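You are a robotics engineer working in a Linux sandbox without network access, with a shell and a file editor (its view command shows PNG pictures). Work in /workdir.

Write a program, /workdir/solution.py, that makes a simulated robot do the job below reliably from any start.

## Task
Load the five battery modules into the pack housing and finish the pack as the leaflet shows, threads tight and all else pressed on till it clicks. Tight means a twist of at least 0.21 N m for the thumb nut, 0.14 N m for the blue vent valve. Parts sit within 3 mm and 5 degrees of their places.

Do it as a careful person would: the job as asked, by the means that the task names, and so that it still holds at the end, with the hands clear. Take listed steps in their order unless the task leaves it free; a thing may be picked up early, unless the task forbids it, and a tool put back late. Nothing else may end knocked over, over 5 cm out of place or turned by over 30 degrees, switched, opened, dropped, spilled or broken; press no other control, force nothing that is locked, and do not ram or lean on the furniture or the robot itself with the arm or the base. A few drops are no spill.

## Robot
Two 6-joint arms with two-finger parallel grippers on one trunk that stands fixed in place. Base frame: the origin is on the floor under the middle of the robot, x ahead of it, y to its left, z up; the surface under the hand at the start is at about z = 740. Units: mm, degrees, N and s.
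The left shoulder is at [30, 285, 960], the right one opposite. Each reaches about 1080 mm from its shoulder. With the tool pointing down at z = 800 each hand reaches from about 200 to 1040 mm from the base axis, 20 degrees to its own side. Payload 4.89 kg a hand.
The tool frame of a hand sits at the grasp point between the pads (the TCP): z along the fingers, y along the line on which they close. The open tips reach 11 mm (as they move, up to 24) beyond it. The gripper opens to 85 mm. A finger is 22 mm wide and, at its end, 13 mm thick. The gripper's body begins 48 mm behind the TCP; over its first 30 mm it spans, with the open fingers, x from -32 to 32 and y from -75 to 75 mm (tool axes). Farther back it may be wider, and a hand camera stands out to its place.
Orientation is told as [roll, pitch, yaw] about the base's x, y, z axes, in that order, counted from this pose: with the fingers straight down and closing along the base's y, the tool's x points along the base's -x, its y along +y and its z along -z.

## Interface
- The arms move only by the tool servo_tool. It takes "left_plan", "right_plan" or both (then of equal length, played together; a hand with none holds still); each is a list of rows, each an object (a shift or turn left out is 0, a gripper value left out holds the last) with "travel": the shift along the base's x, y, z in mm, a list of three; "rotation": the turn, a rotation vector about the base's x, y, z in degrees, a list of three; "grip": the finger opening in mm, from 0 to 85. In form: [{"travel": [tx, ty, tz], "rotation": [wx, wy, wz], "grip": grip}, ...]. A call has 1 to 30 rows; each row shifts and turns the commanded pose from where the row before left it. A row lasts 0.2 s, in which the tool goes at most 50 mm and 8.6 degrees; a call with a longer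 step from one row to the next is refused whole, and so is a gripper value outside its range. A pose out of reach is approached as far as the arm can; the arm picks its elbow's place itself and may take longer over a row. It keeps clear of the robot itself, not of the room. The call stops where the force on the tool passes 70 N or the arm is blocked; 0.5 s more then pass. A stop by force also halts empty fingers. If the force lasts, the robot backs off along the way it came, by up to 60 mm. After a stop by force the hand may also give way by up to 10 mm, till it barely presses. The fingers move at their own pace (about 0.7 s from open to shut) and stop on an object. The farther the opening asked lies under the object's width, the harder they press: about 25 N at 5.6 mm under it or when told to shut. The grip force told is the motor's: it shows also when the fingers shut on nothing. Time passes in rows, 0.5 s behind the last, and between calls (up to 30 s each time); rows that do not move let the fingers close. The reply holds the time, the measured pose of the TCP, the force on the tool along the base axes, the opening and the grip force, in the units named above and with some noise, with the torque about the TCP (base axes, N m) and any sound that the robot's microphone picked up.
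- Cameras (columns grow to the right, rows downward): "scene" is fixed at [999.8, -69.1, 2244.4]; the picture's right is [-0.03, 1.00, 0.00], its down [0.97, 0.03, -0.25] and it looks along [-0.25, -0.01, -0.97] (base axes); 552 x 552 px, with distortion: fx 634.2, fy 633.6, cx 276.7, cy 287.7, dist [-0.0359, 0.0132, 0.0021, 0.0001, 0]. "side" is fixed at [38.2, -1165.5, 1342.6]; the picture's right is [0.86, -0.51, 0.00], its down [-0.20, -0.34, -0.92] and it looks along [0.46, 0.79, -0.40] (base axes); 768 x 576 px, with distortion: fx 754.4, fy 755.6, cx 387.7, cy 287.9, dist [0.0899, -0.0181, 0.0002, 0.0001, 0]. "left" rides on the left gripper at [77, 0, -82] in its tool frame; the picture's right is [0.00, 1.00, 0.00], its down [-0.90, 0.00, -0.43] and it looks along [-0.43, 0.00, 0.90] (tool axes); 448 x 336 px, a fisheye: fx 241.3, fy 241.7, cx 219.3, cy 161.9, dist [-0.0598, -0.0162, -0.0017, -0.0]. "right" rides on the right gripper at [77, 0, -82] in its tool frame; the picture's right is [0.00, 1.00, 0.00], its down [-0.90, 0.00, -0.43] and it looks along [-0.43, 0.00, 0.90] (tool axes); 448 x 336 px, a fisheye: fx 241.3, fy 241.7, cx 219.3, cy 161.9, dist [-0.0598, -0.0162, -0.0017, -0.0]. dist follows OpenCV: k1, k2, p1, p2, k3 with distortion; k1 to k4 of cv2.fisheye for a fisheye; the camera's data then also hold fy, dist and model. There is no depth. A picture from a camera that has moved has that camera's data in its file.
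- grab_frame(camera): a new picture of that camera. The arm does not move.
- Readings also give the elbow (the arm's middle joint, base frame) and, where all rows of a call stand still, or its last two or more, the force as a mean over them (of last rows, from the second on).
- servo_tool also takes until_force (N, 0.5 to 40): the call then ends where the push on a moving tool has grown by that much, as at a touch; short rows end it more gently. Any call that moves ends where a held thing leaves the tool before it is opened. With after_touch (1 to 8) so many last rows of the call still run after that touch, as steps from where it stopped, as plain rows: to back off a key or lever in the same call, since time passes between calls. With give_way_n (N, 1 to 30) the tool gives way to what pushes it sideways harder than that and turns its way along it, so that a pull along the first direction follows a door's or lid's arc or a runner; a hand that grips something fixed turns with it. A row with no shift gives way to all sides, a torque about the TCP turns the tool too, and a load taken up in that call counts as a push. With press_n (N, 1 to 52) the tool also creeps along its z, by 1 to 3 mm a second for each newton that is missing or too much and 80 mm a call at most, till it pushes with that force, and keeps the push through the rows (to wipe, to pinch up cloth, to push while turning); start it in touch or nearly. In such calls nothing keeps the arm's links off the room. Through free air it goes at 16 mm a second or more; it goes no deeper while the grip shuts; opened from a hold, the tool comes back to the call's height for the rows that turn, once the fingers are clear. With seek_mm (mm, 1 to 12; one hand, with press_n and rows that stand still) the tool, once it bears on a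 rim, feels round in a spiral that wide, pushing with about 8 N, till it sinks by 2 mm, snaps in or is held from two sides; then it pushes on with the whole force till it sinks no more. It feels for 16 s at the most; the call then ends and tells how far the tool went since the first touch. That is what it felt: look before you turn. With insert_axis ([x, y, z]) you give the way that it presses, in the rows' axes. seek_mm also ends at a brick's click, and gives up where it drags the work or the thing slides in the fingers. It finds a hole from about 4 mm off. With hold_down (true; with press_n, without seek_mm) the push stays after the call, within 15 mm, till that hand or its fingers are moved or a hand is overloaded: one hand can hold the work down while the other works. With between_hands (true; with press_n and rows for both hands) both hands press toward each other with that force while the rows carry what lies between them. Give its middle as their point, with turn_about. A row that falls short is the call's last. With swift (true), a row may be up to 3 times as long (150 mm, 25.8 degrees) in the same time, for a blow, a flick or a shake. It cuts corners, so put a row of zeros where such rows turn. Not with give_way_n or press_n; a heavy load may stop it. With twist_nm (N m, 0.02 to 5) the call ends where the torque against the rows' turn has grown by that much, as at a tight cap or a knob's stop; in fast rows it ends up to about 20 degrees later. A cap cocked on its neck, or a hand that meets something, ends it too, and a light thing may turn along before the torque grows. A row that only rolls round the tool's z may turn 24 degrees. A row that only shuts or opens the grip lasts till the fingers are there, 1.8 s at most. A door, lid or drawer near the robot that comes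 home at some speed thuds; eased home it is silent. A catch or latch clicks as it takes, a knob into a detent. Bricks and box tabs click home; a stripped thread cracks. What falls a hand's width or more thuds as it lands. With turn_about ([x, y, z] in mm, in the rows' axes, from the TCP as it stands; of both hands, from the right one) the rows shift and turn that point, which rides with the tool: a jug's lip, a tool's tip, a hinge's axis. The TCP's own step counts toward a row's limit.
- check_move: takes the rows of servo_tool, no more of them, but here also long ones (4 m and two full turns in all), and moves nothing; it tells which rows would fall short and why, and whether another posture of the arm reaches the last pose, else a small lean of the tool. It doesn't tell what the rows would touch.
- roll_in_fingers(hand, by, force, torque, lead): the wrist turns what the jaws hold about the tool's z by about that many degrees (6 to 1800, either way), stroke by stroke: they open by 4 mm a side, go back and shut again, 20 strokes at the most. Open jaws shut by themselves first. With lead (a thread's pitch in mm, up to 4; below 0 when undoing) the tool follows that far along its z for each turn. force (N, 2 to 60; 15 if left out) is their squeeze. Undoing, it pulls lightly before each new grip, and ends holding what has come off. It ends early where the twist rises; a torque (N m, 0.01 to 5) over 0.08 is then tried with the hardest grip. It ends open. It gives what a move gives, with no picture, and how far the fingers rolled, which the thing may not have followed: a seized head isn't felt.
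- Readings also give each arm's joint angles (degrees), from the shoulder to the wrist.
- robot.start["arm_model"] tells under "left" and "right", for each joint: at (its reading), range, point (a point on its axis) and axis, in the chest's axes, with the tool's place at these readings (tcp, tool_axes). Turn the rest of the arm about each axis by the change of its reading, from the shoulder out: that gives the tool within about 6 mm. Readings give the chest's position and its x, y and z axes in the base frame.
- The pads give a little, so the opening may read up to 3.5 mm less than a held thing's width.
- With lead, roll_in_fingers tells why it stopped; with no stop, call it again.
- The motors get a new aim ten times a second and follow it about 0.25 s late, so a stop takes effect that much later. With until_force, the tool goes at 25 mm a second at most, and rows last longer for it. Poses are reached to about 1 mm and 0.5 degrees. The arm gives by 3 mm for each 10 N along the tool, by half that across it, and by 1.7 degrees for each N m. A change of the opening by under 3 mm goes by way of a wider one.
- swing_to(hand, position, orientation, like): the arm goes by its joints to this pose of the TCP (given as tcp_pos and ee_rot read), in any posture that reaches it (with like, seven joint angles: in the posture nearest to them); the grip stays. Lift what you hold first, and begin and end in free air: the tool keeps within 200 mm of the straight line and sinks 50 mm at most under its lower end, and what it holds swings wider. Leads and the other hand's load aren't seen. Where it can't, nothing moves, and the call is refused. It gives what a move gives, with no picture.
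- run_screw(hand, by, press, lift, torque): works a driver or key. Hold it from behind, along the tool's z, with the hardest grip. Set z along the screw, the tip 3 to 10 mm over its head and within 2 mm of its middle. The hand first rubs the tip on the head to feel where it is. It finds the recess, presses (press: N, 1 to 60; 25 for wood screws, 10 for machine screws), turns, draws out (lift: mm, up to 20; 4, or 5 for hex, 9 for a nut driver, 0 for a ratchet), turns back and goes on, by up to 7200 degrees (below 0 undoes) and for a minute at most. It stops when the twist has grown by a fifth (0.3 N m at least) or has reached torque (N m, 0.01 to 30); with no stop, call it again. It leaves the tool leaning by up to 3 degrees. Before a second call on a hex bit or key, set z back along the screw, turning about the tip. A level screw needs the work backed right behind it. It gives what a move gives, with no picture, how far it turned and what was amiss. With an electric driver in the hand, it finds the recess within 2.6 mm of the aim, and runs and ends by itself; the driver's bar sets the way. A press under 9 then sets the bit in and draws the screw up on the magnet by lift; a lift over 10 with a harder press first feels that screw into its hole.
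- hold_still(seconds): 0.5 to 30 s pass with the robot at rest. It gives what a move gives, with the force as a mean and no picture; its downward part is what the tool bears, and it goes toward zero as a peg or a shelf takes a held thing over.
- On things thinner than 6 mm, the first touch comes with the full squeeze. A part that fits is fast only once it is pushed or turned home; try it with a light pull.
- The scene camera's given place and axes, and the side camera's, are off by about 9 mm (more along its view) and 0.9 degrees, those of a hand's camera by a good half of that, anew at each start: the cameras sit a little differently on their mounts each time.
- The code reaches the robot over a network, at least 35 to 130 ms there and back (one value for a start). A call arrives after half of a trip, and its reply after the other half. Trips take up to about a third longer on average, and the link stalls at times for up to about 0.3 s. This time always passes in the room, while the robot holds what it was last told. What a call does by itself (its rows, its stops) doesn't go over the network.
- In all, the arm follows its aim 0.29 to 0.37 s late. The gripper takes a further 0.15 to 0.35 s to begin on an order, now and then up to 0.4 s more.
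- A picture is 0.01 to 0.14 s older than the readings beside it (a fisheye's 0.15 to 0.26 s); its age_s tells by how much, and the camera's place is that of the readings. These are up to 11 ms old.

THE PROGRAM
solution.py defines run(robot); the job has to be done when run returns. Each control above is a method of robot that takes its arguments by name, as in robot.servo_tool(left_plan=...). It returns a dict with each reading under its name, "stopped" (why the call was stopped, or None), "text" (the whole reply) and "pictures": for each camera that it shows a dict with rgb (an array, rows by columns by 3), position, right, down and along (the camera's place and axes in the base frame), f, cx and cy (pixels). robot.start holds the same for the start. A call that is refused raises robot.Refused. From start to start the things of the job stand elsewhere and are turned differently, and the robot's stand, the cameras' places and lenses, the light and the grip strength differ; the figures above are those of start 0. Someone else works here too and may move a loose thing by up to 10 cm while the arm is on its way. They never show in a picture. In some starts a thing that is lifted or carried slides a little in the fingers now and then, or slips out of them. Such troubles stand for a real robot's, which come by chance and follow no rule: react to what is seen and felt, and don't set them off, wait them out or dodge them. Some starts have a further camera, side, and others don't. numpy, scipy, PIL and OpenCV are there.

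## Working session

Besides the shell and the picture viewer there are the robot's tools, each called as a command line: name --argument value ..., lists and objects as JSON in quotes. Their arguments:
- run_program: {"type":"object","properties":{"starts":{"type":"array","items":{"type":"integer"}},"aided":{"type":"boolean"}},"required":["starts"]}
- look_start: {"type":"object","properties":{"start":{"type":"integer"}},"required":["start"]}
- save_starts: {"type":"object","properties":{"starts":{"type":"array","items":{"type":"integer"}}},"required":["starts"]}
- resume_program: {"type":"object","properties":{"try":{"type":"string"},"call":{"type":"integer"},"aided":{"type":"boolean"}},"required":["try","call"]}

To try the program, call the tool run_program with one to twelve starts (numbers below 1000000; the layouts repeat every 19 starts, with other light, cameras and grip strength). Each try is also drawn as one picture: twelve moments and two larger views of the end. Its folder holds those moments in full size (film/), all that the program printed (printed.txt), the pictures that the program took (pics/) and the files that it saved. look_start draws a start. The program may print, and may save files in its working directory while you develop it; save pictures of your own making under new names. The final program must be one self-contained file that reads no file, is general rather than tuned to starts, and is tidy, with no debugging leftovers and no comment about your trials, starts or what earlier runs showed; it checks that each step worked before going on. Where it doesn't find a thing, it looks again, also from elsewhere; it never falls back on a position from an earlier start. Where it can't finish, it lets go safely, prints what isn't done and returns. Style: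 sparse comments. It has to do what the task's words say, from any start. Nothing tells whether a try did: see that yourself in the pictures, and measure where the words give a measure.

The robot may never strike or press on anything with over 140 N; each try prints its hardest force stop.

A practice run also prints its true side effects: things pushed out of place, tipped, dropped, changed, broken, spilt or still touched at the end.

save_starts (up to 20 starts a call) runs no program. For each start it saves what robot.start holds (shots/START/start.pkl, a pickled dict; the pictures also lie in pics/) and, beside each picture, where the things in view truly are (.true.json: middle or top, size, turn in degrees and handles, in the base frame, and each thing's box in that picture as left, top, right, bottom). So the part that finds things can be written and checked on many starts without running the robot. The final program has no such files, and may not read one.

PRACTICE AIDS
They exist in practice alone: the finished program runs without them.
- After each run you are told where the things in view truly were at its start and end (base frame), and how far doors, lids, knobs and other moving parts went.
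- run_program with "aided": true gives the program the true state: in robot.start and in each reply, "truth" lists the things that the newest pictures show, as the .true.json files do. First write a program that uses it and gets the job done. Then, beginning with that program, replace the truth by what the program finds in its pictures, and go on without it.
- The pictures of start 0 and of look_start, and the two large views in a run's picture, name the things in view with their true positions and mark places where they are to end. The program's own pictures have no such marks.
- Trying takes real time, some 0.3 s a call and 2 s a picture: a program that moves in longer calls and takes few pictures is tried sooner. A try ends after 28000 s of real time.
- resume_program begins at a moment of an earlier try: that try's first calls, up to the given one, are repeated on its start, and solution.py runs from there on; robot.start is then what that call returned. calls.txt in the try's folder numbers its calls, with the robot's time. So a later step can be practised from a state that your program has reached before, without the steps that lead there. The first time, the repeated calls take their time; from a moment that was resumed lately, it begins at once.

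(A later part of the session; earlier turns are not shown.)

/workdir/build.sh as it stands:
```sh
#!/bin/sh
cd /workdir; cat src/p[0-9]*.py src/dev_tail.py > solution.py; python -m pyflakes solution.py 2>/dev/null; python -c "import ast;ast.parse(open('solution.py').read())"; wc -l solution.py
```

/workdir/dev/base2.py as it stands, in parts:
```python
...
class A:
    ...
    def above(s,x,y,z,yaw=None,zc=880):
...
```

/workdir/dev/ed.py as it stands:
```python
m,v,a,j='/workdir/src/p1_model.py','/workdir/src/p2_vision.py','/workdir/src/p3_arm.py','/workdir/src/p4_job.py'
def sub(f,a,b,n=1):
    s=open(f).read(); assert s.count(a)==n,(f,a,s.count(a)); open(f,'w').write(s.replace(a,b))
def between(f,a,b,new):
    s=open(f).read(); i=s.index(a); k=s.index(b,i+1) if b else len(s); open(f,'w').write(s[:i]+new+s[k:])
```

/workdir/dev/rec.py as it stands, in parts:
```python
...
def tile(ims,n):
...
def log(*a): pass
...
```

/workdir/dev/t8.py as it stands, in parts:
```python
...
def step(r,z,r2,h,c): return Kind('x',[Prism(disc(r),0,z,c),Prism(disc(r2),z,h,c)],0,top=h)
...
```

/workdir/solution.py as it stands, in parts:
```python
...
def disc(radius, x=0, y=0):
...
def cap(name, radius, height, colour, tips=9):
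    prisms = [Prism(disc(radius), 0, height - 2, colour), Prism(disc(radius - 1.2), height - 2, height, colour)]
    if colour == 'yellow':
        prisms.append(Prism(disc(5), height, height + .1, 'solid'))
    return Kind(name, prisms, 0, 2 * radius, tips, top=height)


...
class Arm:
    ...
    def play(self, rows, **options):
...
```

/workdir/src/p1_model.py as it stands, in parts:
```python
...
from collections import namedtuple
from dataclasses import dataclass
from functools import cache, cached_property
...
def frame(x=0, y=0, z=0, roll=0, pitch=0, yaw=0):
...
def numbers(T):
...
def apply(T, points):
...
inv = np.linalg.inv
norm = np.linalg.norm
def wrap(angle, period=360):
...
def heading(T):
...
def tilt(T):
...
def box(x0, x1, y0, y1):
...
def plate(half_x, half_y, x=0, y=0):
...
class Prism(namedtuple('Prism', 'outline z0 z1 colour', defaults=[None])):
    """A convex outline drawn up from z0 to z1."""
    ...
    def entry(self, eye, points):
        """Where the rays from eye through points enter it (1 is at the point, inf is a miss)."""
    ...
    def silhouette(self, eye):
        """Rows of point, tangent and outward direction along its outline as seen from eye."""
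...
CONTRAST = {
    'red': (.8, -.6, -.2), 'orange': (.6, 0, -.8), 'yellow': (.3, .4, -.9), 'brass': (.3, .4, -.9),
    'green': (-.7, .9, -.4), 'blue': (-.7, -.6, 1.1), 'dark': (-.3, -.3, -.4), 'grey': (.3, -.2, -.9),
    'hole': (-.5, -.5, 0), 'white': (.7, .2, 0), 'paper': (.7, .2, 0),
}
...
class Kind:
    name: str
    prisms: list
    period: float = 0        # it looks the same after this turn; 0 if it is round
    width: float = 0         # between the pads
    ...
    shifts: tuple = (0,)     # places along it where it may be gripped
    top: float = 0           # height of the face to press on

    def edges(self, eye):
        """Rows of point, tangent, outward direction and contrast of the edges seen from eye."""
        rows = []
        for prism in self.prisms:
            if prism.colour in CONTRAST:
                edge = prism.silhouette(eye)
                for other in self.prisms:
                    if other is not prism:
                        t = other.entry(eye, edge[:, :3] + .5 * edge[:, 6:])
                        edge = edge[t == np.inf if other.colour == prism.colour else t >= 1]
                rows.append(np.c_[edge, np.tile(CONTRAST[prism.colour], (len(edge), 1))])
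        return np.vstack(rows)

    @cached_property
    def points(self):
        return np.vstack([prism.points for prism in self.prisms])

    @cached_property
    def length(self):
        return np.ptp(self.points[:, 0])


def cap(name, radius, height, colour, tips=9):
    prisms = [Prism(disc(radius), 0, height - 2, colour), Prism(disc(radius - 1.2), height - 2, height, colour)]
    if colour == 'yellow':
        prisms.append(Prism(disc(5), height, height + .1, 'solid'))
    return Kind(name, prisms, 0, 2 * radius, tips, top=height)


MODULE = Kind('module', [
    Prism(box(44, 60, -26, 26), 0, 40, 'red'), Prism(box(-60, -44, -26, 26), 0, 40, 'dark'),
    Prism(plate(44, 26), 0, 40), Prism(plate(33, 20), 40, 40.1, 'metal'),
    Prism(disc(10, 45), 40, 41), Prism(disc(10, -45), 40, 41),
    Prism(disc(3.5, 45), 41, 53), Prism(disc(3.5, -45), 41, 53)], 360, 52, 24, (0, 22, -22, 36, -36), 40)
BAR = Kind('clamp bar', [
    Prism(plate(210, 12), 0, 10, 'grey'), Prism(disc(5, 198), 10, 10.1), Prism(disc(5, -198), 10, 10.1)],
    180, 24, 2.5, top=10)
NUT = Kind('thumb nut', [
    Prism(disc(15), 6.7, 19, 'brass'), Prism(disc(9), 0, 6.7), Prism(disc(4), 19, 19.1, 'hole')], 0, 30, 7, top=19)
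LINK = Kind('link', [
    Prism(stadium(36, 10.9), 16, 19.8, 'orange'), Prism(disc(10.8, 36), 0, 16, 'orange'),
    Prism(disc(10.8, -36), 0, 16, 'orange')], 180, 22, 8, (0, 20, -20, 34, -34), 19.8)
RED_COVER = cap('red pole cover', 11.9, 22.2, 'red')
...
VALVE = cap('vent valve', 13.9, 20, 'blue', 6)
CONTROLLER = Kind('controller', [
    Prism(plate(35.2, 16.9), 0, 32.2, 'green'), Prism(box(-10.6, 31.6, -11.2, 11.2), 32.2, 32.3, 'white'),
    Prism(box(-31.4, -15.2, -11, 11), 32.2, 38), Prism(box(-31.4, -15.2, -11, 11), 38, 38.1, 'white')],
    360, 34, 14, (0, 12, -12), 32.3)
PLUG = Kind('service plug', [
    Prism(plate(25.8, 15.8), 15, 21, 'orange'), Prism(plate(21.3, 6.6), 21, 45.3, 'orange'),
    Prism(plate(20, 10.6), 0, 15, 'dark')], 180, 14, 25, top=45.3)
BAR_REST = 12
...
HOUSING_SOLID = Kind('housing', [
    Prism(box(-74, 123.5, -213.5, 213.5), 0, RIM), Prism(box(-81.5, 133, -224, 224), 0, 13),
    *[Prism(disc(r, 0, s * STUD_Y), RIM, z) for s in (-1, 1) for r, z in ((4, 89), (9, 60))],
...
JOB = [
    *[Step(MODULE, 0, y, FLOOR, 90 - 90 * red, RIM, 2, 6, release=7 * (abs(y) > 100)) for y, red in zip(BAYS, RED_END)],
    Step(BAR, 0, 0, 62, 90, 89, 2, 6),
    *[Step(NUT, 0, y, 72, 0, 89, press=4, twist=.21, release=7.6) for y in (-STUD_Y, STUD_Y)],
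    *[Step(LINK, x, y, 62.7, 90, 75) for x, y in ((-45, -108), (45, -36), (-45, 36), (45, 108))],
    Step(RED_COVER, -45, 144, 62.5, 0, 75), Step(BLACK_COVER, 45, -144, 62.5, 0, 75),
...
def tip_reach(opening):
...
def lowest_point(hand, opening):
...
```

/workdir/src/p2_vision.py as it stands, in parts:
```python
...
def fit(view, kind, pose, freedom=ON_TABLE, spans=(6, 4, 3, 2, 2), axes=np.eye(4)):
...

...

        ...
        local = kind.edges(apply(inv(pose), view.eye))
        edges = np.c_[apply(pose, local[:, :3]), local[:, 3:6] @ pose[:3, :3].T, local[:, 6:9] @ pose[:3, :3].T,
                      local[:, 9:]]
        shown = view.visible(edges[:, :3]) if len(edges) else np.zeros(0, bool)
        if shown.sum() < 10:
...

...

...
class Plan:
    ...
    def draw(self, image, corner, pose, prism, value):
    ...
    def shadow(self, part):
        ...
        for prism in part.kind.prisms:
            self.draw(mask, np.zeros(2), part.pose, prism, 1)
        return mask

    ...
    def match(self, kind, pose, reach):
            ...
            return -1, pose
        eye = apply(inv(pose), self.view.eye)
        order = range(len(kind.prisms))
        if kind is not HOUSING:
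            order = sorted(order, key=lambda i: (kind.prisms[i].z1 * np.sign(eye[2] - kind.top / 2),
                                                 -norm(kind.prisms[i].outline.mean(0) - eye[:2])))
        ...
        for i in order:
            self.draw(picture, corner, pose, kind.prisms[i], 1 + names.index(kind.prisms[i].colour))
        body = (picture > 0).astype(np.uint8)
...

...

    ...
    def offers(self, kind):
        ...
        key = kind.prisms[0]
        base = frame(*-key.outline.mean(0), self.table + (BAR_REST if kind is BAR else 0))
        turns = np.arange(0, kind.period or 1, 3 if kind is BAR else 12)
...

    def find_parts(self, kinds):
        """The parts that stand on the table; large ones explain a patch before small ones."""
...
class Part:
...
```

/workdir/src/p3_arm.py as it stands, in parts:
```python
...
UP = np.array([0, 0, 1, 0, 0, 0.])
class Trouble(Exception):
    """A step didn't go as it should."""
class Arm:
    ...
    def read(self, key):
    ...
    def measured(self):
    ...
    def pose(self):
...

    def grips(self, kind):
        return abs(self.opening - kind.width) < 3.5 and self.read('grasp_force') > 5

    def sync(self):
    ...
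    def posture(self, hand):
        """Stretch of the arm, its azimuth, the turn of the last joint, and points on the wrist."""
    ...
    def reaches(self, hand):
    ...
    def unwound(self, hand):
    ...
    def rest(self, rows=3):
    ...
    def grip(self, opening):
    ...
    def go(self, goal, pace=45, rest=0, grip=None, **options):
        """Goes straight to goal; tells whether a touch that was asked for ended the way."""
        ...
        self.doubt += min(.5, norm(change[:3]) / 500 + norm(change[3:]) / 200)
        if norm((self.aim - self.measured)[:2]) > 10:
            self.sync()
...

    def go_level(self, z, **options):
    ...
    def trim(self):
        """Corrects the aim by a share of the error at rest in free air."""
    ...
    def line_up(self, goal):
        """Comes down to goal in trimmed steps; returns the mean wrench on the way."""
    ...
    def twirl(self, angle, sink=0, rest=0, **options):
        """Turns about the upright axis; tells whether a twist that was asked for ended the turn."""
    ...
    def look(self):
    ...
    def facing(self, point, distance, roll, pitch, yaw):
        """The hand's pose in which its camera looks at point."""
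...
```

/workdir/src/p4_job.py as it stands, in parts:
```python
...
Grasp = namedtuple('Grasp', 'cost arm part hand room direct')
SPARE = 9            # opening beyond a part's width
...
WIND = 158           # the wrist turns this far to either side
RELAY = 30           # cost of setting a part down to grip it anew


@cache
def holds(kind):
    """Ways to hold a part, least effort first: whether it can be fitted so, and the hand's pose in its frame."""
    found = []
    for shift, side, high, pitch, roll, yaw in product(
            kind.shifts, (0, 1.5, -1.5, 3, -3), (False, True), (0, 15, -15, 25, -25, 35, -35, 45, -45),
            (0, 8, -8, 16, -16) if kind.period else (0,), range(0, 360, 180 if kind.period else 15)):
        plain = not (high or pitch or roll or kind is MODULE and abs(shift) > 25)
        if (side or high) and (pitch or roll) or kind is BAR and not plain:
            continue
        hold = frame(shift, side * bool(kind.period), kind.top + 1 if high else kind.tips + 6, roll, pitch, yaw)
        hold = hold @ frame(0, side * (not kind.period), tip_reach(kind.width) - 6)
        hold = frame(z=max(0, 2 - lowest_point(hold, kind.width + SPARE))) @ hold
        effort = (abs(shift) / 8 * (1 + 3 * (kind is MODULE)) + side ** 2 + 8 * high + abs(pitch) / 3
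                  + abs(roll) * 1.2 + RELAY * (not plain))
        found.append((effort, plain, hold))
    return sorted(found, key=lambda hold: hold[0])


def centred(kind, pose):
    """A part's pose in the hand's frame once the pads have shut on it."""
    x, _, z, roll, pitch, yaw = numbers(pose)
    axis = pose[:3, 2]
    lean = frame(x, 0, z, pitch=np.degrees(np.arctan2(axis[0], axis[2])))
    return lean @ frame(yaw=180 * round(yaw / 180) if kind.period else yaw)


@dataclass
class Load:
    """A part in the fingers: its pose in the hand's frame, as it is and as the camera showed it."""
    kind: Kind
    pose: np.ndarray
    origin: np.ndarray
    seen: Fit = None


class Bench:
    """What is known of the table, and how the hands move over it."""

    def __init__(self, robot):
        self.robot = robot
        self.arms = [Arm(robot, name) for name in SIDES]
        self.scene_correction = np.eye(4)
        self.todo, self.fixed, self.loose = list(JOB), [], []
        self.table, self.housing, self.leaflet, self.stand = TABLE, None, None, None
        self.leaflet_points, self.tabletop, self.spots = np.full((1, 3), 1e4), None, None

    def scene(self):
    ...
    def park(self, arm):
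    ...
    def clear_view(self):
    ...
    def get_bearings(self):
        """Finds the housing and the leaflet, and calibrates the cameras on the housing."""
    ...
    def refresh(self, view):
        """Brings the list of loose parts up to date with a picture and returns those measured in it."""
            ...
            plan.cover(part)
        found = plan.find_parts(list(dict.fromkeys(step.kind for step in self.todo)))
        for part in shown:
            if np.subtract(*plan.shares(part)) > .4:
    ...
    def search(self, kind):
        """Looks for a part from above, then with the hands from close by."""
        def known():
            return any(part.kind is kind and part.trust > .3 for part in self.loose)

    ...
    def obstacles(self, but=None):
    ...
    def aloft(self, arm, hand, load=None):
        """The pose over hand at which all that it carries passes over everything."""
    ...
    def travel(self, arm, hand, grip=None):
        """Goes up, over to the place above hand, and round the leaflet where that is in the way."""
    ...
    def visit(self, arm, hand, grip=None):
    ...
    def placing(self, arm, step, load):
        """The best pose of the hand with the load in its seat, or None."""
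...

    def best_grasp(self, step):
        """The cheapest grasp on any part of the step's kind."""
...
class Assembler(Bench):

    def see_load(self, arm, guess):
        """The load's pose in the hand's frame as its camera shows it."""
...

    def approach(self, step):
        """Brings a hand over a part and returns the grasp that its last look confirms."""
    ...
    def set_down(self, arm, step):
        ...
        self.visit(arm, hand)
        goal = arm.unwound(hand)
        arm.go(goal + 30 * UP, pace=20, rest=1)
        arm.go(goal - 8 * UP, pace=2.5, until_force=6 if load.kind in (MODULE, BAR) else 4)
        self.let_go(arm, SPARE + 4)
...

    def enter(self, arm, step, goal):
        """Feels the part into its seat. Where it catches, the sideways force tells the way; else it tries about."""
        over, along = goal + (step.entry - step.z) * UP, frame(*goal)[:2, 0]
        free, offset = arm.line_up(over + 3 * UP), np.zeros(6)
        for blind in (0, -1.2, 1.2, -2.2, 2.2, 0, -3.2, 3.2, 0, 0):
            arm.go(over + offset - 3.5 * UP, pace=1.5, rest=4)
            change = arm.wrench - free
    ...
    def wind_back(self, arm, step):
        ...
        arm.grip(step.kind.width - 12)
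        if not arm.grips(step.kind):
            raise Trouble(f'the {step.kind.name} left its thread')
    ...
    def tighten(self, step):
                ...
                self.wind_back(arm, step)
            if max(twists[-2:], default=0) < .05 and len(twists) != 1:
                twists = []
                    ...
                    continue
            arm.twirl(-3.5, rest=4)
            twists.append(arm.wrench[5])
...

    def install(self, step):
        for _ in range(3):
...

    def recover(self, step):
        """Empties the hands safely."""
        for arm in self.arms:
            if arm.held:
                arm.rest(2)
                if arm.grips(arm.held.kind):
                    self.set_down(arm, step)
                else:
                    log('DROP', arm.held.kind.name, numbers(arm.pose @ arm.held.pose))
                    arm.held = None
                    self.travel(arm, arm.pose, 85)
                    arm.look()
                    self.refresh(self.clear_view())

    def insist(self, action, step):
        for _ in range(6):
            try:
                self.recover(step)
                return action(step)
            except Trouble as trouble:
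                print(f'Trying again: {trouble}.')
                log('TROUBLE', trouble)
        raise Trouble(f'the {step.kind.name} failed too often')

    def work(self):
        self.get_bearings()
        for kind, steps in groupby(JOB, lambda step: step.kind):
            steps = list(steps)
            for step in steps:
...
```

View /workdir/pics/a.png

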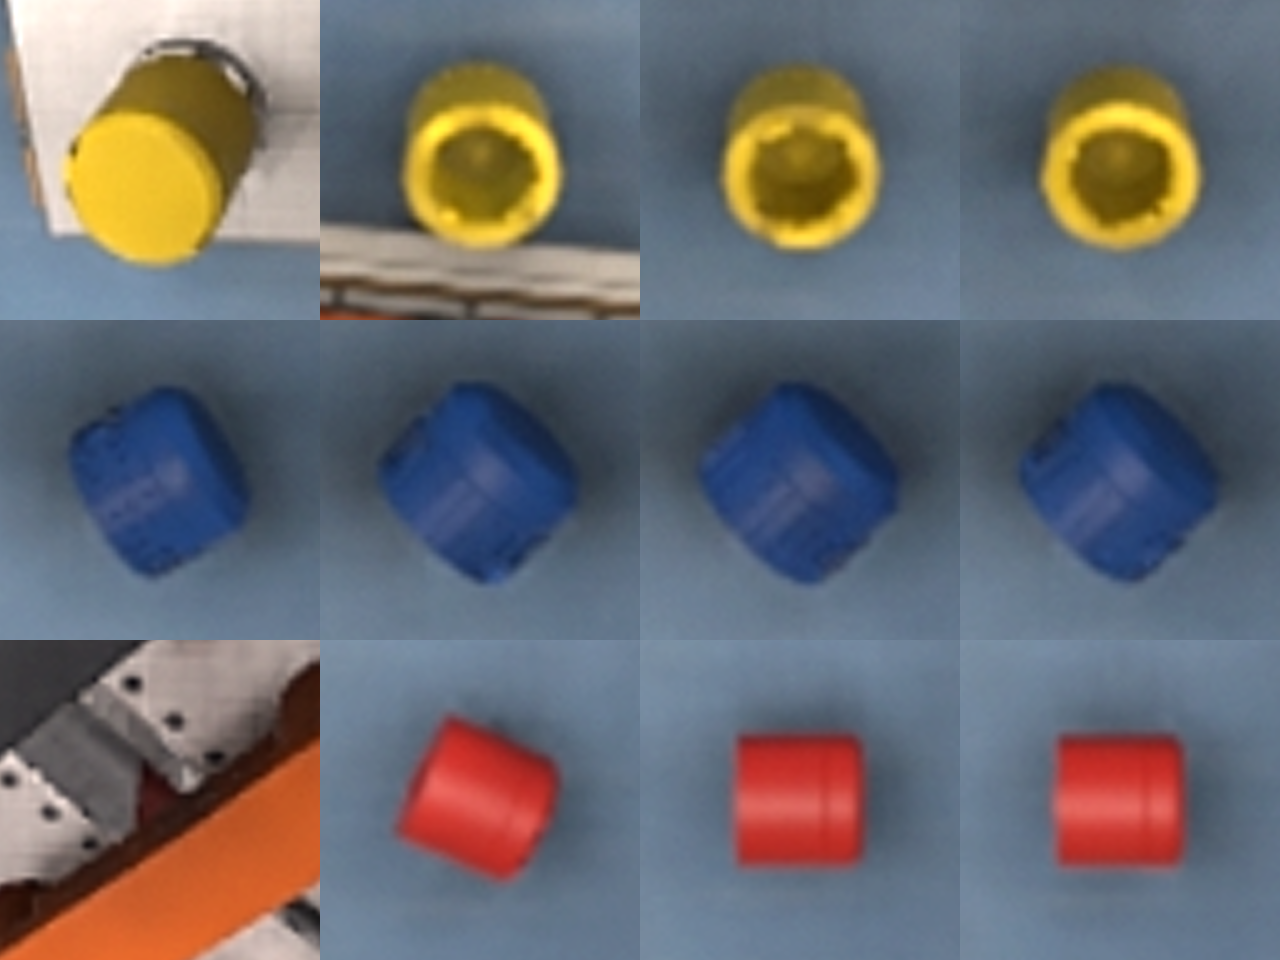

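```bash
cd /workdir; cp -r src src_v018; cd dev; cat > e1.py <<'EOF'
from ed import *
# ---- model
between(m,'''    top: float = 0           # height of the face to press on''','''def cap(''','''    top: float = 0           # height of the face to press on
    rolls: tuple = (90, 180)  # it may come to rest rolled so far about its x
    roll: float = 0
    upright: 'Kind' = None

    def __post_init__(self):
        self.upright = self.upright or self
        self.length = 2 * max(prism.outline[:, 0].max() for prism in self.prisms)
        self.long = self.length > 80
        self.lie = np.eye(4)
        points = np.vstack([prism.points for prism in self.prisms])
        if self.roll:
            self.lie = frame(roll=self.roll, yaw=0 if self.long else 90) @ frame(z=-self.top / 2)
            heights = apply(self.lie, points)[:, 2]
            self.lie[2, 3] -= heights.min()
            self.width = self.length if not self.long else self.width if self.roll == 180 else self.top
            self.tips, self.top = self.tips * np.ptp(heights) / self.top, np.ptp(heights)
            if self.roll != 180:
                self.period = 360
        self.points = apply(self.lie, points)

    @cached_property
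    def tipped(self):
        """The part's other rests, each with a frame of its own on the table and y where the pads close."""
        return [replace(self, roll=roll, rolls=(), shifts=self.shifts if self.long else (0,)) for roll in self.rolls]

    @property
    def righted(self):
        """The rest that one turn toward upright leads to, and its frame in this one's."""
        following = self.upright.tipped[0] if self.roll == 180 else self.upright
        return following, self.lie @ inv(following.lie)

    def edges(self, eye):
        """Rows of point, tangent, outward direction and contrast of the edges seen from eye."""
        rows, eye = [], apply(inv(self.lie), eye)
        for prism in self.prisms:
            if prism.colour in CONTRAST:
                edge = prism.silhouette(eye)
                for other in self.prisms:
                    if other is not prism:
                        t = other.entry(eye, edge[:, :3] + .5 * edge[:, 6:])
                        edge = edge[t == np.inf if other.colour == prism.colour else t >= 1]
                rows.append(np.c_[edge, np.tile(CONTRAST[prism.colour], (len(edge), 1))])
        return carry_edges(self.lie, np.vstack(rows))


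def carry_edges(T, rows):
    return np.c_[apply(T, rows[:, :3]), rows[:, 3:6] @ T[:3, :3].T, rows[:, 6:9] @ T[:3, :3].T, rows[:, 9:]]


''')
sub(m,'from dataclasses import dataclass','from dataclasses import dataclass, replace')
sub(m,"360, 52, 24, (0, 22, -22, 36, -36), 40)","360, 52, 24, (0, 22, -22, 36, -36), 40, (90, -90))")
sub(m,"180, 24, 2.5, top=10)","180, 24, 2.5, top=10, rolls=())")
sub(m,"360, 34, 14, (0, 12, -12), 32.3)","360, 34, 14, (0, 12, -12), 32.3, (90, -90, 180))")
sub(m,"180, 14, 25, top=45.3)","180, 14, 25, top=45.3, rolls=(71, 111))")
sub(m,"Prism(box(-81.5, 133, -224, 224), 0, 13),","Prism(box(-81.5, 131.5, -220.5, 220.5), 0, 14),\n    *[Prism(plate(20, 228, x), 0, 14.5) for x in (-61.5, 111.5)],")
# ---- vision
between(v,"        edges = np.c_[apply(pose, local[:, :3])","        shown = view.visible","        edges = carry_edges(pose, local)\n")
sub(v,"self.draw(mask, np.zeros(2), part.pose, prism, 1)","self.draw(mask, np.zeros(2), part.pose @ part.kind.lie, prism, 1)")
sub(v,"        eye = apply(inv(pose), self.view.eye)\n        order","        model = pose @ kind.lie\n        eye = apply(inv(model), self.view.eye)\n        order")
sub(v,"np.sign(eye[2] - kind.top / 2)","np.sign(eye[2] - kind.upright.top / 2)")
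sub(v,"self.draw(picture, corner, pose, kind.prisms[i]","self.draw(picture, corner, model, kind.prisms[i]")
sub(v,"base = frame(*-key.outline.mean(0), self.table + (BAR_REST if kind is BAR else 0))","base = frame(*-apply(kind.lie, key.points).mean(0)[:2], self.table + (BAR_REST if kind is BAR else 0))")
# ---- arm
sub(a,"""    def grips(self, kind):
        return abs(self.opening - kind.width) < 3.5 and""","""    def grips(self, width):
        return abs(self.opening - width) < 3.5 and""")
sub(a,"if norm((self.aim - self.measured)[:2]) > 10:","if norm((self.aim - self.measured)[:2]) > 10 or norm((self.aim - self.measured)[3:]) > 6:")
# ---- job
between(j,"@cache\ndef holds","class Bench",'''@cache
def holds(kind):
    """Ways to hold a part, least effort first: whether the work can go on so, and the hand's pose in its frame."""
    found = [(effort, True, hold) for effort, hold in turning_holds(kind)]
    for shift, side, high, pitch, roll, yaw in product(
            kind.shifts, (0, 1.5, -1.5, 3, -3), (False, True), (0, 15, -15, 25, -25, 35, -35, 45, -45),
            (0, 8, -8, 16, -16) if kind.period else (0,), range(0, 360, 180 if kind.period else 15)):
        plain = not (high or pitch or roll or kind.roll or kind is MODULE and abs(shift) > 25)
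        if (side or high) and (pitch or roll) or high and kind.roll or kind is BAR and not plain:
            continue
        effort = (abs(shift) / 8 * (1 + 3 * (kind.upright is MODULE)) + side ** 2 + 8 * high + abs(pitch) / 3
                  + abs(roll) * 1.2 + RELAY * (not plain))
        found.append((effort, plain, hold_at(kind, shift, side, high, roll, pitch, yaw)))
    return sorted(found, key=lambda hold: hold[0])


def hold_at(kind, shift=0, side=0, high=False, roll=0, pitch=0, yaw=0):
    hold = frame(shift, side * bool(kind.period), kind.top + 1 if high else kind.tips + 6, roll, pitch, yaw)
    hold = hold @ frame(0, side * (not kind.period), tip_reach(kind.width) - 6)
    return frame(z=max(0, 2 - lowest_point(hold, kind.width + SPARE))) @ hold


def end_hold(kind, end):
    """A hold on one end of a long part that leaves the other end to the other hand."""
    return hold_at(kind, end * max(kind.shifts), pitch=-12, yaw=90 + 90 * end)


@cache
def turning_holds(kind):
    """Effort and hold for turning a tipped part: a short one between the pads, a long one from hand to hand."""
    if not kind.roll:
        return []
    if kind.long:
        return [(0, end_hold(kind, end)) for end in (-1, 1)]
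    found, middle = [], apply(kind.lie, [0, 0, kind.upright.top / 2])
    for yaw, pitch in product((0, 180) if kind.period else (0,), range(-44, 73, 4)):
        for depth in (10, 8, 6, 4, 3, 2):
            hold = frame(*middle, 0, pitch, yaw) @ frame(z=tip_reach(kind.width) - depth)
            both = hold, inv(kind.righted[1]) @ hold
            if min(lowest_point(hand, kind.width + spare) for hand in both for spare in (0, SPARE)) > 1.2:
                effort = max(map(tilt, both)) / 3 - 12 + (10 - depth) / 2
                found += [(effort, frame(yaw=spin) @ hold) for spin in range(0, 1 if kind.period else 360, 15)]
                break
    return sorted(found, key=lambda hold: hold[0])


def centred(kind, pose):
    """A part's pose in the hand's frame once the pads have shut on it."""
    x, _, z, _, _, yaw = numbers(pose)
    axis = pose[:3, 2]
    lean = frame(x, 0, z, pitch=np.degrees(np.arctan2(axis[0], axis[2])))
    return lean @ frame(yaw=180 * round(yaw / 180) * bool(kind.period))


def way_up(hand):
    """The way that leads up between the pads' planes, per mm of height."""
    closing = hand[:3, 1]
    return np.r_[(UP[:3] - closing[2] * closing) / (1 - closing[2] ** 2), 0, 0, 0]


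@dataclass
class Load:
    """A part in the fingers: its pose in the hand's frame, as it is and as the camera showed it."""
    kind: Kind
    pose: np.ndarray
    origin: np.ndarray
    width: float
    seen: Fit = None


''')
sub(j,"        self.todo, self.fixed, self.loose = list(JOB), [], []\n","        self.todo, self.fixed, self.loose = list(JOB), [], []\n        self.upset, self.misses = set(), []\n")
sub(j,"""        found = plan.find_parts(list(dict.fromkeys(step.kind for step in self.todo)))
""","""        kinds = list(dict.fromkeys(step.kind for step in self.todo))
        found = plan.find_parts(kinds + [rest for kind in kinds if kind in self.upset for rest in kind.tipped])
""")
sub(j,"return any(part.kind is kind and part.trust > .3 for part in self.loose)","return any(part.kind.upright is kind and part.trust > .3 for part in self.loose)")
between(j,"    def best_grasp","    def see_load",'''    def room_for(self, arm, part, hold, points):
        """The gap that the hand keeps on its way down to a hold; below 0 if it can't get there."""
        hand = part.pose @ hold
        if not (arm.reaches(hand) and arm.reaches(self.aloft(arm, hand, Load(part.kind, inv(hold), None, 0)))):
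            return -1
        sweep = [points - down * way_up(hand)[:3] for down in ((0, 15, 30) if tilt(hold) > 1 else (0,))]
        return self.room(arm, hand, part.kind.width + SPARE, np.vstack(sweep))

    def best_grasp(self, step):
        """The cheapest grasp on any part of the step's kind."""
        self.search(step.kind)
        best, direct = None, {}
        for part in sorted(self.loose, key=lambda part: norm(part.xy - self.arms[0].aim[:2])):
            kind = part.kind
            if kind.upright is not step.kind or part.trust <= .3:
                continue
            points = self.obstacles(but=part)
            points = points[norm(points[:, :2] - part.xy, axis=1) < 330]
            handicap = 60 * max(0, .55 - part.trust) + 2 * RELAY * bool(kind.roll)
            for (effort, plain, hold), arm in product(holds(kind), self.arms):
                if best and effort + handicap > best.cost:
                    break
                room = self.room_for(arm, part, hold, points)
                if room < .7:
                    continue
                hand, load = part.pose @ hold, Load(kind, centred(kind, inv(hold)), part.pose, kind.width)
                key = arm, kind, *numbers(load.pose).round()
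                if plain and key not in direct:
                    direct[key] = bool(kind.roll) or self.placing(arm, step, load) is not None
                way = arm.unwound(hand) - arm.aim
                there = norm(way[:2]) < 12 and norm(way[3:]) < 8 or kind.roll and norm(way[:2]) < 40 and abs(way[5]) < 8
                missed = sum(norm((miss - hand)[:3, 3]) < 5 and norm((miss - hand)[:3, :3]) < .3 for miss in self.misses)
                cost = (effort + handicap + 60 / (1 + min(room, 12)) + RELAY * (plain and not direct[key])
                        + 6 * (not there) + norm(way[:2]) / 200 + abs(way[5]) / 90 + 20 * missed)
                if not best or cost < best.cost:
                    best = Grasp(cost, arm, part, hand, room, plain and direct[key])
        if not best:
            self.loose = [part for part in self.loose if part.kind.upright is not step.kind]
            raise Trouble(f'there is no way to grip the {step.kind.name}')
        return best

    def free_spot(self, arm, step):
        """The pose of the hand that sets its load down where a hand can take it straight on."""
        load, seat, points = arm.held, self.seat(step), self.obstacles()
        if load.kind is BAR:
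            return load.origin @ inv(load.pose)
        placers = [other for other in self.arms if other.reaches(frame(*seat[:2, 3], self.table + 150))]
        flat = cKDTree(points[:, :2])
        spots = self.spots[flat.query(self.spots)[0] > load.kind.width / 2 + 25]
        local = apply(inv(self.housing), np.c_[spots, np.zeros(len(spots))])
        spots = spots[(abs(local[:, 0] - 24) > 112) | (abs(local[:, 1]) > 225)]
        behind = apply(inv(self.leaflet.pose), np.c_[spots, np.full(len(spots), self.table)])
        spots = spots[(behind[:, 2] > 0) | (abs(behind[:, 1]) > 260)]

        def handy(part):
            if part.kind.roll:
                return any(self.room_for(arm, part, hold, points) > 8 for _, hold in turning_holds(part.kind)[:24])
            return any(other.reaches(frame(*part.xy, self.table + 170)) for other in placers)

        for spot in sorted(spots, key=lambda xy: norm(xy - arm.aim[:2]) + norm(xy - seat[:2, 3])):
            for yaw in sorted(range(0, 360, 30), key=lambda yaw: abs(wrap(yaw))):
                part = Part(load.kind, frame(*spot, self.table, yaw=arm.aim[5] - heading(inv(load.pose)) + yaw))
                hand = part.pose @ inv(load.pose)
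                if (arm.reaches(hand) and arm.reaches(self.aloft(arm, hand, load))
                        and flat.query(part.points[:, :2])[0].min() > 25
                        and self.room(arm, hand, load.width + SPARE, points) > 8 and handy(part)):
                    return hand
        raise Trouble('there is no free spot')

    def meeting(self, giver, hold):
        """Poses of the giving and the taking hand in the air, hold being the taker's in the load's frame."""
        load, taker = giver.held, next(arm for arm in self.arms if arm is not giver)
        lean = numbers(inv(load.kind.righted[1]))[3] / 2
        options = []
        for x, y, yaw in product((480, 560, 640), (-200, -100, 0, 100, 200), range(0, 360, 15)):
            part = frame(x, y, self.table + 190, lean, 0, yaw)
            hands = {giver: part @ inv(load.pose), taker: part @ hold}
            if all(arm.reaches(at) and self.room(arm, at, 85, self.leaflet_points) > 30
                   for arm, hand in hands.items() for at in (hand, hand @ frame(z=70))):
                apart = sum((arm.side * arm.posture(hand)[3][:, 1]).min() for arm, hand in hands.items())
                options.append((apart - norm(part[:2, 3] - giver.aim[:2]) / 10, hands[giver], hands[taker]))
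        if not options:
            raise Trouble('the hands find no place to meet')
        return taker, *max(options, key=lambda option: option[0])[1:]


# ---------------------------------------------------------------- the work

class Assembler(Bench):

''')
between(j,"    def approach","    def enter",'''    def viewpoint(self, grasp, manner):
        """Where to look at a part from: 0 as it will be gripped, 1 with the hand upright, 2 from straight above."""
        arm, part, yaw = grasp.arm, grasp.part, heading(grasp.hand)
        if part.kind is BAR:
            return arm.facing(part.pose[:3, 3], 250, 0, 0, wrap(heading(part.pose) + 90, 180))
        for turn in (0, 180, 45, -45, 90, -90) if manner else ():
            hand = frame(*part.xy, self.table + 124, yaw=yaw + turn) @ frame(77 * (manner - 1))
            if arm.reaches(hand) and self.room(arm, hand, 85, self.leaflet_points) > 15:
                return hand
        return self.aloft(arm, grasp.hand)

    def approach(self, step):
        """Brings a hand over a part and returns the grasp that its last look confirms."""
        grasp, manner = self.best_grasp(step), int(step.kind in self.upset)
        for _ in range(7):
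            arm, planned = grasp.arm, self.viewpoint(grasp, manner)
            self.visit(arm, planned, 85)
            found = self.refresh(arm.look())
            arm.trim()
            grasp = self.best_grasp(step)
            change = arm.unwound(self.viewpoint(grasp, manner)) - arm.unwound(planned)
            if grasp.arm is arm and norm(change[:2]) < 25 and norm(change[3:]) < 20:
                if grasp.part in found:
                    return grasp
                grasp.part.trust *= .85
                grasp, manner = self.best_grasp(step), (manner + 2) % 3
        raise Trouble(f"the {step.kind.name} wasn't seen from close by")

    def pick(self, step):
        """Takes up a part; returns the arm and whether the work can go on in this hold."""
        _, arm, part, hand, room, direct = self.approach(step)
        kind, goal = part.kind, arm.unwound(hand)
        self.travel(arm, hand)
        arm.grip(kind.width + SPARE)
        if room < 5 or tilt(hand) > 1:
            arm.line_up(goal + 45 * way_up(hand))
        if arm.go(goal, pace=5, rest=1, until_force=5):
            self.misses.append(hand)
            arm.sync()
            arm.go(arm.aim + 30 * way_up(hand))
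            raise Trouble(f'the fingers met something over the {kind.name}')
        arm.grip(kind.width - 12)
        arm.rest(2)
        load = arm.held = Load(kind, centred(kind, inv(arm.pose) @ part.pose), part.pose, kind.width)
        load.seen, moved = self.see_load(arm, load.pose)
        log('GRIP', kind.name, kind.roll, direct, numbers(load.pose), 'seen', numbers(inv(load.pose) @ load.seen.pose), load.seen.quality, moved)
        if not arm.grips(kind.width) or direct and (moved > 6 or load.seen.quality < .3):
            arm.held = None
            arm.grip(max(arm.opening, kind.width) + SPARE)
            raise Trouble(f"the {kind.name} wasn't where it had been seen")
        self.loose.remove(part)
        return arm, direct

    def check_load(self, arm):
        """Looks at the load, against another background if need be."""
        load = arm.held
        for rise, least in ((0, .5), (35, .4), (35, .25)):
            arm.go_level(arm.aim[2] + rise)
            seen, moved = self.see_load(arm, load.seen.pose)
            log('LOAD', load.kind.name, numbers(inv(load.seen.pose) @ seen.pose), seen.quality, load.seen.quality, moved)
            if not arm.grips(load.width):
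                raise Trouble(f'the {load.kind.name} slipped out')
            if moved < 2.5 and seen.quality > least * load.seen.quality:
                return
        raise Trouble(f'the {load.kind.name} slid in the fingers')

    def let_go(self, arm, spare=6):
        arm.go_level(arm.measured[2])
        arm.grip(arm.opening + spare)
        arm.held = None

    def set_down(self, arm, step):
        load, hand = arm.held, self.free_spot(arm, step)
        self.visit(arm, hand)
        goal = arm.unwound(hand)
        arm.go(goal + 30 * UP, pace=20, rest=1)
        arm.go(goal - 8 * UP, pace=2.5, until_force=6 if load.kind.upright in (MODULE, BAR) else 4)
        self.let_go(arm, SPARE + 4)
        self.loose.append(Part(load.kind, hand @ load.pose, .6))

    def turn_over(self, arm):
        """Makes a tipped load ready to be set down one turn nearer to upright; returns the arm that has it then."""
        load = arm.held
        kind, change = load.kind.righted
        if not kind.long:
            arm.held = Load(kind, load.pose @ change, load.origin, load.width)
            return arm
        hold = end_hold(kind, -np.sign(inv(load.pose)[0, 3]))
        taker, giving, taking = self.meeting(arm, change @ hold)
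        self.visit(arm, giving)
        self.travel(taker, taking @ frame(z=70), kind.width + 22)
        taking = arm.pose @ load.pose @ change @ hold
        for distance in (60, 50):
            taker.go(taker.unwound(taking @ frame(z=distance)), rest=2)
            taker.trim()
        met = taker.go(taker.unwound(taking), pace=5, rest=1, until_force=6)
        if not met:
            taker.grip(kind.width - 12)
        leaver = arm if not met and taker.grips(kind.width) else taker
        if leaver is arm:
            arm.held, taker.held = None, Load(kind, inv(hold), load.origin, kind.width)
        leaver.grip(kind.width + 22)
        leaver.sync()
        leaver.go(leaver.unwound(leaver.pose @ frame(z=70)), pace=15)
        self.park(leaver)
        if leaver is taker:
            raise Trouble(f"the {kind.name} didn't pass from hand to hand")
        return taker

''')
sub(j,"""        free, offset = arm.line_up(over + 3 * UP), np.zeros(6)
""","""        free, offset, depth = arm.line_up(over + 3 * UP), np.zeros(6), 5.5 if step.kind is MODULE else 3.5
""")
sub(j,"arm.go(over + offset - 3.5 * UP","arm.go(over + offset - depth * UP")
sub(j,"if not arm.grips(step.kind):","if not arm.grips(step.kind.width):")
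sub(j,"if max(twists[-2:], default=0) < .05 and len(twists) != 1:","if not twists or len(twists) > 1 and max(twists[-2:]) < .05 and max(twists) < .9 * step.twist:")
sub(j,"arm.twirl(-3.5, rest=4)","arm.twirl(-3.5)")
between(j,"    def install","        goal = arm.unwound(hand)\n        self.visit(arm, hand)\n        self.check_load",'''    def fetch(self, step):
        """Takes a part upright and in a hold that suits its seat; returns the arm and its pose at the seat."""
        for _ in range(8):
            arm, direct = self.pick(step)
            if direct and arm.held.kind.roll:
                arm = self.turn_over(arm)
            elif direct and (hand := self.placing(arm, step, arm.held)) is not None:
                return arm, hand
            self.set_down(arm, step)
        raise Trouble(f"the {step.kind.name} can't be brought to its seat")

    def install(self, step):
        arm, hand = self.fetch(step)
''')
between(j,"    def recover","    def work",'''    def recover(self, step):
        """Empties the hands safely."""
        for arm in self.arms:
            if arm.held:
                arm.rest(2)
                if arm.grips(arm.held.width):
                    self.set_down(arm, step)
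                else:
                    log('DROP', arm.held.kind.name, numbers(arm.pose @ arm.held.pose))
                    arm.held = None
                    self.travel(arm, arm.pose, 85)
                    arm.look()
                    self.refresh(self.clear_view())
            elif arm.opening > 3 and arm.read('grasp_force') > 5:
                self.let_go(arm)

    def insist(self, action, step):
        for _ in range(9):
            try:
                self.recover(step)
                return action(step)
            except Trouble as trouble:
                print(f'Trying again: {trouble}.')
                log('TROUBLE', trouble)
                self.upset.add(step.kind)
        raise Trouble(f'the {step.kind.name} failed too often')

''')
EOF
python e1.py; cd ..; ./build.sh; cd dev; cat > t14.py <<'EOF'
from rec import *
for K in (NUT,LINK,RED_COVER,VALVE,CONTROLLER,PLUG,MODULE):
    for k in K.tipped:
        t=turning_holds(k); n,ch=k.righted
        print(K.name,k.roll,'w',round(k.width,1),'tips',round(k.tips,1),'top',round(k.top,1),'per',k.period,len(t),'->',n.roll,numbers(ch))
        for e,h in t[:1 if not k.period else 2]: print('     ',round(e,1),numbers(h),numbers(inv(ch)@h))
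EOF
python t14.py
```

```text
1490 solution.py
thumb nut 90 w 30.0 tips 11.1 top 30.0 per 360 5 -> 0 [-9.5  0.  15.  90.   0.  90. ]
      10.7 [17.82  0.   27.02  0.   56.    0.  ] [  0.    12.02  27.32  -0.   -34.   -90.  ]
      11.5 [17.75  0.   25.25  0.   60.    0.  ] [  0.    10.25  27.25  -0.   -30.   -90.  ]
thumb nut 180 w 30.0 tips 7.0 top 19.1 per 0 0 -> 90 [-15.    0.    9.6   0.   90.    0. ]
link 90 w 19.8 tips 8.8 top 21.8 per 360 2 -> 0 [ 0.   9.9 10.9 90.   0.   0. ]
      0 [-37.76   0.    32.51   0.   -12.     0.  ] [-37.76  21.61   9.9  -90.     0.    12.  ]
      0 [ 37.76  -0.    32.51   0.   -12.   180.  ] [ 37.76  21.61   9.9   90.     0.   168.  ]
link 180 w 22 tips 8.0 top 19.8 per 180 2 -> 90 [ 0.  10.9  9.9 90.   0.   0. ]
      0 [-37.76   0.    31.7    0.   -12.     0.  ] [-37.76  21.8   10.9  -90.     0.    12.  ]
      0 [ 37.76  -0.    31.7    0.   -12.   180.  ] [ 37.76  21.8   10.9   90.     0.   168.  ]
red pole cover 90 w 23.8 tips 9.6 top 23.8 per 360 6 -> 0 [-11.1   0.   11.9  90.    0.   90. ]
      7.3 [ 15.35  -0.    27.8    0.   -44.   180.  ] [ 0.   15.9  26.45  0.   46.   90.  ]
      7.5 [15.68  0.   26.02  0.   48.    0.  ] [  0.    14.12  26.78  -0.   -42.   -90.  ]
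red pole cover 180 w 23.8 tips 9.0 top 22.2 per 0 48 -> 90 [-11.9   0.   11.1   0.   90.    0. ]
      8.0 [16.42  0.   25.89  0.   48.    0.  ] [-14.79   0.    28.32  -0.   -42.    -0.  ]
vent valve 90 w 27.8 tips 8.3 top 27.8 per 360 5 -> 0 [-10.    0.   13.9  90.    0.   90. ]
      9.3 [17.12  0.   27.27  0.   52.    0.  ] [  0.    13.37  27.12  -0.   -38.   -90.  ]
      10.2 [17.18  0.   25.49  0.   56.    0.  ] [  0.    11.59  27.18  -0.   -34.   -90.  ]
vent valve 180 w 27.8 tips 6.0 top 20.0 per 0 0 -> 90 [-13.9   0.   10.    0.   90.    0. ]
controller 90 w 70.4 tips 14.7 top 33.8 per 360 14 -> 0 [-16.15   0.    16.9   90.     0.    90.  ]
      4.7 [  3.83  -0.    21.47   0.   -40.   180.  ] [ 0.    4.57 19.98  0.   50.   90.  ]
      5.0 [ 5.92  0.   22.23  0.   48.    0.  ] [  0.     5.33  22.07  -0.   -42.   -90.  ]
controller -90 w 70.4 tips 14.7 top 33.8 per 360 14 -> 0 [ 16.15  -0.    16.9  -90.     0.    90.  ]
      4.7 [ -3.83   0.    21.47   0.   -40.     0.  ] [ -0.    -4.57  19.98   0.    50.   -90.  ]
      5.0 [ -5.92   0.    22.23   0.    48.   180.  ] [ -0.    -5.33  22.07  -0.   -42.    90.  ]
controller 180 w 70.4 tips 16.5 top 38.1 per 360 14 -> 90 [-16.9    0.    21.95   0.    90.     0.  ]
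      3.3 [  4.14  -0.    26.24   0.   -44.   180.  ] [ -4.29   0.    21.04   0.    46.   180.  ]
      4.7 [  3.83  -0.    26.52   0.   -40.   180.  ] [ -4.57   0.    20.73   0.    50.   180.  ]
service plug 71 w 51.6 tips 17.6 top 31.8 per 360 26 -> 0 [-21.42   0.    10.06  71.     0.    90.  ]
      0.0 [ 6.32  0.   26.13  0.   36.    0.  ] [  0.     6.17  31.46  -0.   -35.   -90.  ]
      0.0 [  6.32  -0.    26.13   0.   -36.   180.  ] [ 0.    6.17 31.46  0.   35.   90.  ]
service plug 111 w 51.6 tips 17.8 top 32.3 per 360 5 -> 0 [-21.15   0.    22.4  111.    -0.    90.  ]
      11.3 [13.26  0.   20.75  0.   64.    0.  ] [  0.    10.79  32.71  -0.   -47.   -90.  ]
      12.7 [13.68  0.   19.81  0.   68.    0.  ] [  0.    10.06  33.44  -0.   -43.   -90.  ]
module 90 w 40 tips 31.2 top 52.0 per 360 2 -> 0 [ 0. 20. 26. 90.  0.  0.]
      0 [-39.4    0.    53.19   0.   -12.     0.  ] [-39.4   27.19  20.   -90.     0.    12.  ]
      0 [ 39.4   -0.    53.19   0.   -12.   180.  ] [ 39.4   27.19  20.    90.     0.   168.  ]
module -90 w 40 tips 31.2 top 52.0 per 360 2 -> 0 [  0. -20.  26. -90.   0.   0.]
      0 [-39.4    0.    53.19   0.   -12.     0.  ] [-39.4  -27.19  20.    90.     0.   -12.  ]
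      0 [ 39.4   -0.    53.19   0.   -12.   180.  ] [  39.4   -27.19   20.    -90.     -0.   -168.  ]<sys>:0: UserWarning: Gimbal lock detected. Setting third angle to zero since it is not possible to uniquely determine all angles.
```

```bash
cd /workdir/dev; cat > e2.py <<'EOF'
from ed import *
between(j,"    found, middle = [], apply(kind.lie","def centred",'''    found, middle, change = [], apply(kind.lie, [0, 0, kind.upright.top / 2]), kind.righted[1]
    for yaw, pitch in product((0, 180) if kind.period else (0,), range(-44, 73, 4)):
        hold = frame(*middle, 0, pitch, yaw) @ frame(z=tip_reach(kind.width) - 10)
        for table in (np.eye(4), change) * 3:
            lowest = min(lowest_point(inv(table) @ hold, kind.width + spare) for spare in (0, SPARE))
            hold = frame(*max(0, 1.5 - lowest) * table[:3, 2]) @ hold
        aside, _, depth = apply(inv(hold), middle) + [0, 0, tip_reach(kind.width)]
        if abs(aside) < 7 and depth > 2:
            effort = max(tilt(hold), tilt(inv(change) @ hold)) / 3 - 10 - depth / 2
            found += [(effort, frame(yaw=spin) @ hold) for spin in range(0, 1 if kind.period else 360, 15)]
    return sorted(found, key=lambda hold: hold[0])


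''')
sub(j,"2 * RELAY * bool(kind.roll)","TURNING * bool(kind.roll)")
sub(j,"RELAY = 30           # cost of setting a part down to grip it anew\n","RELAY = 30           # cost of setting a part down to grip it anew\nTURNING = 60         # cost of turning it upright first\n")
sub(m,"""    if colour == 'yellow':
        prisms.append(Prism(disc(5), height, height + .1, 'solid'))
""","""    if colour == 'yellow':
        prisms.append(Prism(disc(5), height, height + .1, 'solid'))
    prisms.append(Prism(disc(7), -.1, 0, 'hole'))
""")
EOF
python e2.py; python t14.py 2>/dev/null | grep -A2 -E "nut|valve|plug"; cat > x2.py <<'EOF'


class Test(Assembler):
    def truth(self, kind, xy):
        o = self.robot.r.grab_frame(camera='scene'); self.robot.calls += 1
        return [(t['centre'], t['yaw'], t['tilt']) for t in o.get('truth') or [] if kind.name in t['name'] and norm(t['centre'][:2] - xy) < 400 and (t['tilt'] > 3 or norm(t['centre'][:2] - xy) < 90)]
    def toss(self, step, rng):
        arm, _ = self.pick(step)
        spots = self.spots[(self.spots[:, 0] < 800) & (self.spots[:, 1] * arm.side > 250) & (abs(self.spots[:, 1]) < 560) & (self.spots[:, 0] > 470)]
        gap = cKDTree(self.obstacles()[:, :2]).query(spots)[0]; xy = spots[np.argmax(gap)]
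        hand = frame(*xy, self.table + 60, rng.uniform(-TOSS, TOSS), rng.uniform(-TOSS, TOSS), rng.uniform(-90, 90) + 20 * arm.side)
        self.visit(arm, hand)
        arm.play([{'grip': 85, 'travel': [3, 3, 0]}] + [{'travel': [3, 3, 0]}] * 3); arm.sync(); arm.held = None; arm.rest(8)
        self.upset.add(step.kind)
        self.refresh(self.clear_view())
        near = [p for p in self.loose if p.kind.upright is step.kind and norm(p.xy - xy) < 200]
        at = min(near, key=lambda p: norm(p.xy - xy)).xy if near else xy
        log('TOSSED', step.kind.name, xy, self.truth(step.kind, xy), [(p.kind.roll, round(p.trust, 2), numbers(p.pose).round().tolist()) for p in near])
        for yaw in (0, 90 * arm.side, -90 * arm.side):
            hand = frame(*at, self.table + 124, yaw=yaw)
            if arm.reaches(hand) and self.room(arm, hand, 85, self.leaflet_points) > 15:
                self.visit(arm, hand, 85); found = self.refresh(arm.look())
                log('SEEN', [(p.kind.name, p.kind.roll, round(p.trust, 2), numbers(p.pose).round().tolist()) for p in found if norm(p.xy - at) < 60])
        return at
    def right(self, step):
        arm, _ = self.fetch(step); self.set_down(arm, step)
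def run(robot):
    global TURNING
    t = Test(robot); t.get_bearings(); rng = np.random.default_rng(int(t.housing[0, 3] + t.housing[1, 3] * 7) % 1000)
    for kind in KINDS:
        step = next(s for s in JOB if s.kind is kind)
        try:
            TURNING = 200; t.recover(step); at = t.toss(step, rng); TURNING = -100
            if any(p.kind.roll for p in t.loose if p.kind.upright is kind):
                t.insist(t.right, step)
                t.refresh(t.clear_view()); log('RESULT', kind.name, t.truth(kind, t.loose[-1].xy))
                print(kind.name, 'righted')
        except Trouble as e:
            print(kind.name, 'FAILED', e)
        t.upset.discard(kind)
    for arm in t.arms: t.recover(step); t.park(arm)
    t.scene()
EOF
cat > mk.sh <<'EOF'
#!/bin/sh
cd /workdir; (cat src/p[0-9]*.py; echo "$2"; cat dev/$1; cat src/dev_tail.py) > solution.py; python -m pyflakes solution.py 2>/dev/null | grep -v redefin; wc -l solution.py
EOF
chmod +x mk.sh; ./mk.sh x2.py "TOSS=35; KINDS=[NUT,BLACK_COVER,LINK,CONTROLLER,PLUG,VALVE,RED_COVER,COOLANT_CAP]"
```

```text
thumb nut 90 w 30.0 tips 11.1 top 30.0 per 360 14 -> 0 [-9.5  0.  15.  90.   0.  90. ]
      3.3 [ 16.24  -0.    26.32   0.   -44.   180.  ] [ 0.   11.32 25.74  0.   46.   90.  ]
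      4.0 [16.82 -0.   25.4   0.   48.    0.  ] [  0.    10.4   26.32  -0.   -42.   -90.  ]
thumb nut 180 w 30.0 tips 7.0 top 19.1 per 0 144 -> 90 [-15.    0.    9.6   0.   90.    0. ]
      3.7 [11.32 -0.   25.4   0.   48.    0.  ] [-15.8    0.    26.32  -0.   -42.    -0.  ]
link 90 w 19.8 tips 8.8 top 21.8 per 360 2 -> 0 [ 0.   9.9 10.9 90.   0.   0. ]
--
vent valve 90 w 27.8 tips 8.3 top 27.8 per 360 14 -> 0 [-10.    0.   13.9  90.    0.   90. ]
      3.5 [ 15.89  -0.    26.32   0.   -44.   180.  ] [ 0.   12.42 25.89  0.   46.   90.  ]
      4.2 [16.49 -0.   25.55  0.   48.    0.  ] [  0.    11.65  26.49  -0.   -42.   -90.  ]
vent valve 180 w 27.8 tips 6.0 top 20.1 per 0 168 -> 90 [-13.9   0.   10.    0.   90.    0. ]
      4.0 [12.59 -0.   25.55  0.   48.    0.  ] [-15.55   0.    26.49  -0.   -42.    -0.  ]
controller 90 w 70.4 tips 14.7 top 33.8 per 360 15 -> 0 [-16.15   0.    16.9   90.     0.    90.  ]
--
service plug 71 w 51.6 tips 17.6 top 31.8 per 360 27 -> 0 [-21.42   0.    10.06  71.     0.    90.  ]
      -3.0 [ 6.32  0.   26.13  0.   36.    0.  ] [  0.     6.17  31.46  -0.   -35.   -90.  ]
      -3.0 [  6.32  -0.    26.13   0.   -36.   180.  ] [ 0.    6.17 31.46  0.   35.   90.  ]
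service plug 111 w 51.6 tips 17.8 top 32.3 per 360 7 -> 0 [-21.15   0.    22.4  111.    -0.    90.  ]
      7.9 [ 9.97  0.   19.47  0.   68.    0.  ] [  0.     8.42  30.1   -0.   -43.   -90.  ]
      8.1 [12.87 -0.   20.47  0.   64.    0.  ] [  0.    10.39  32.45  -0.   -47.   -90.  ]
1536 solution.py
```

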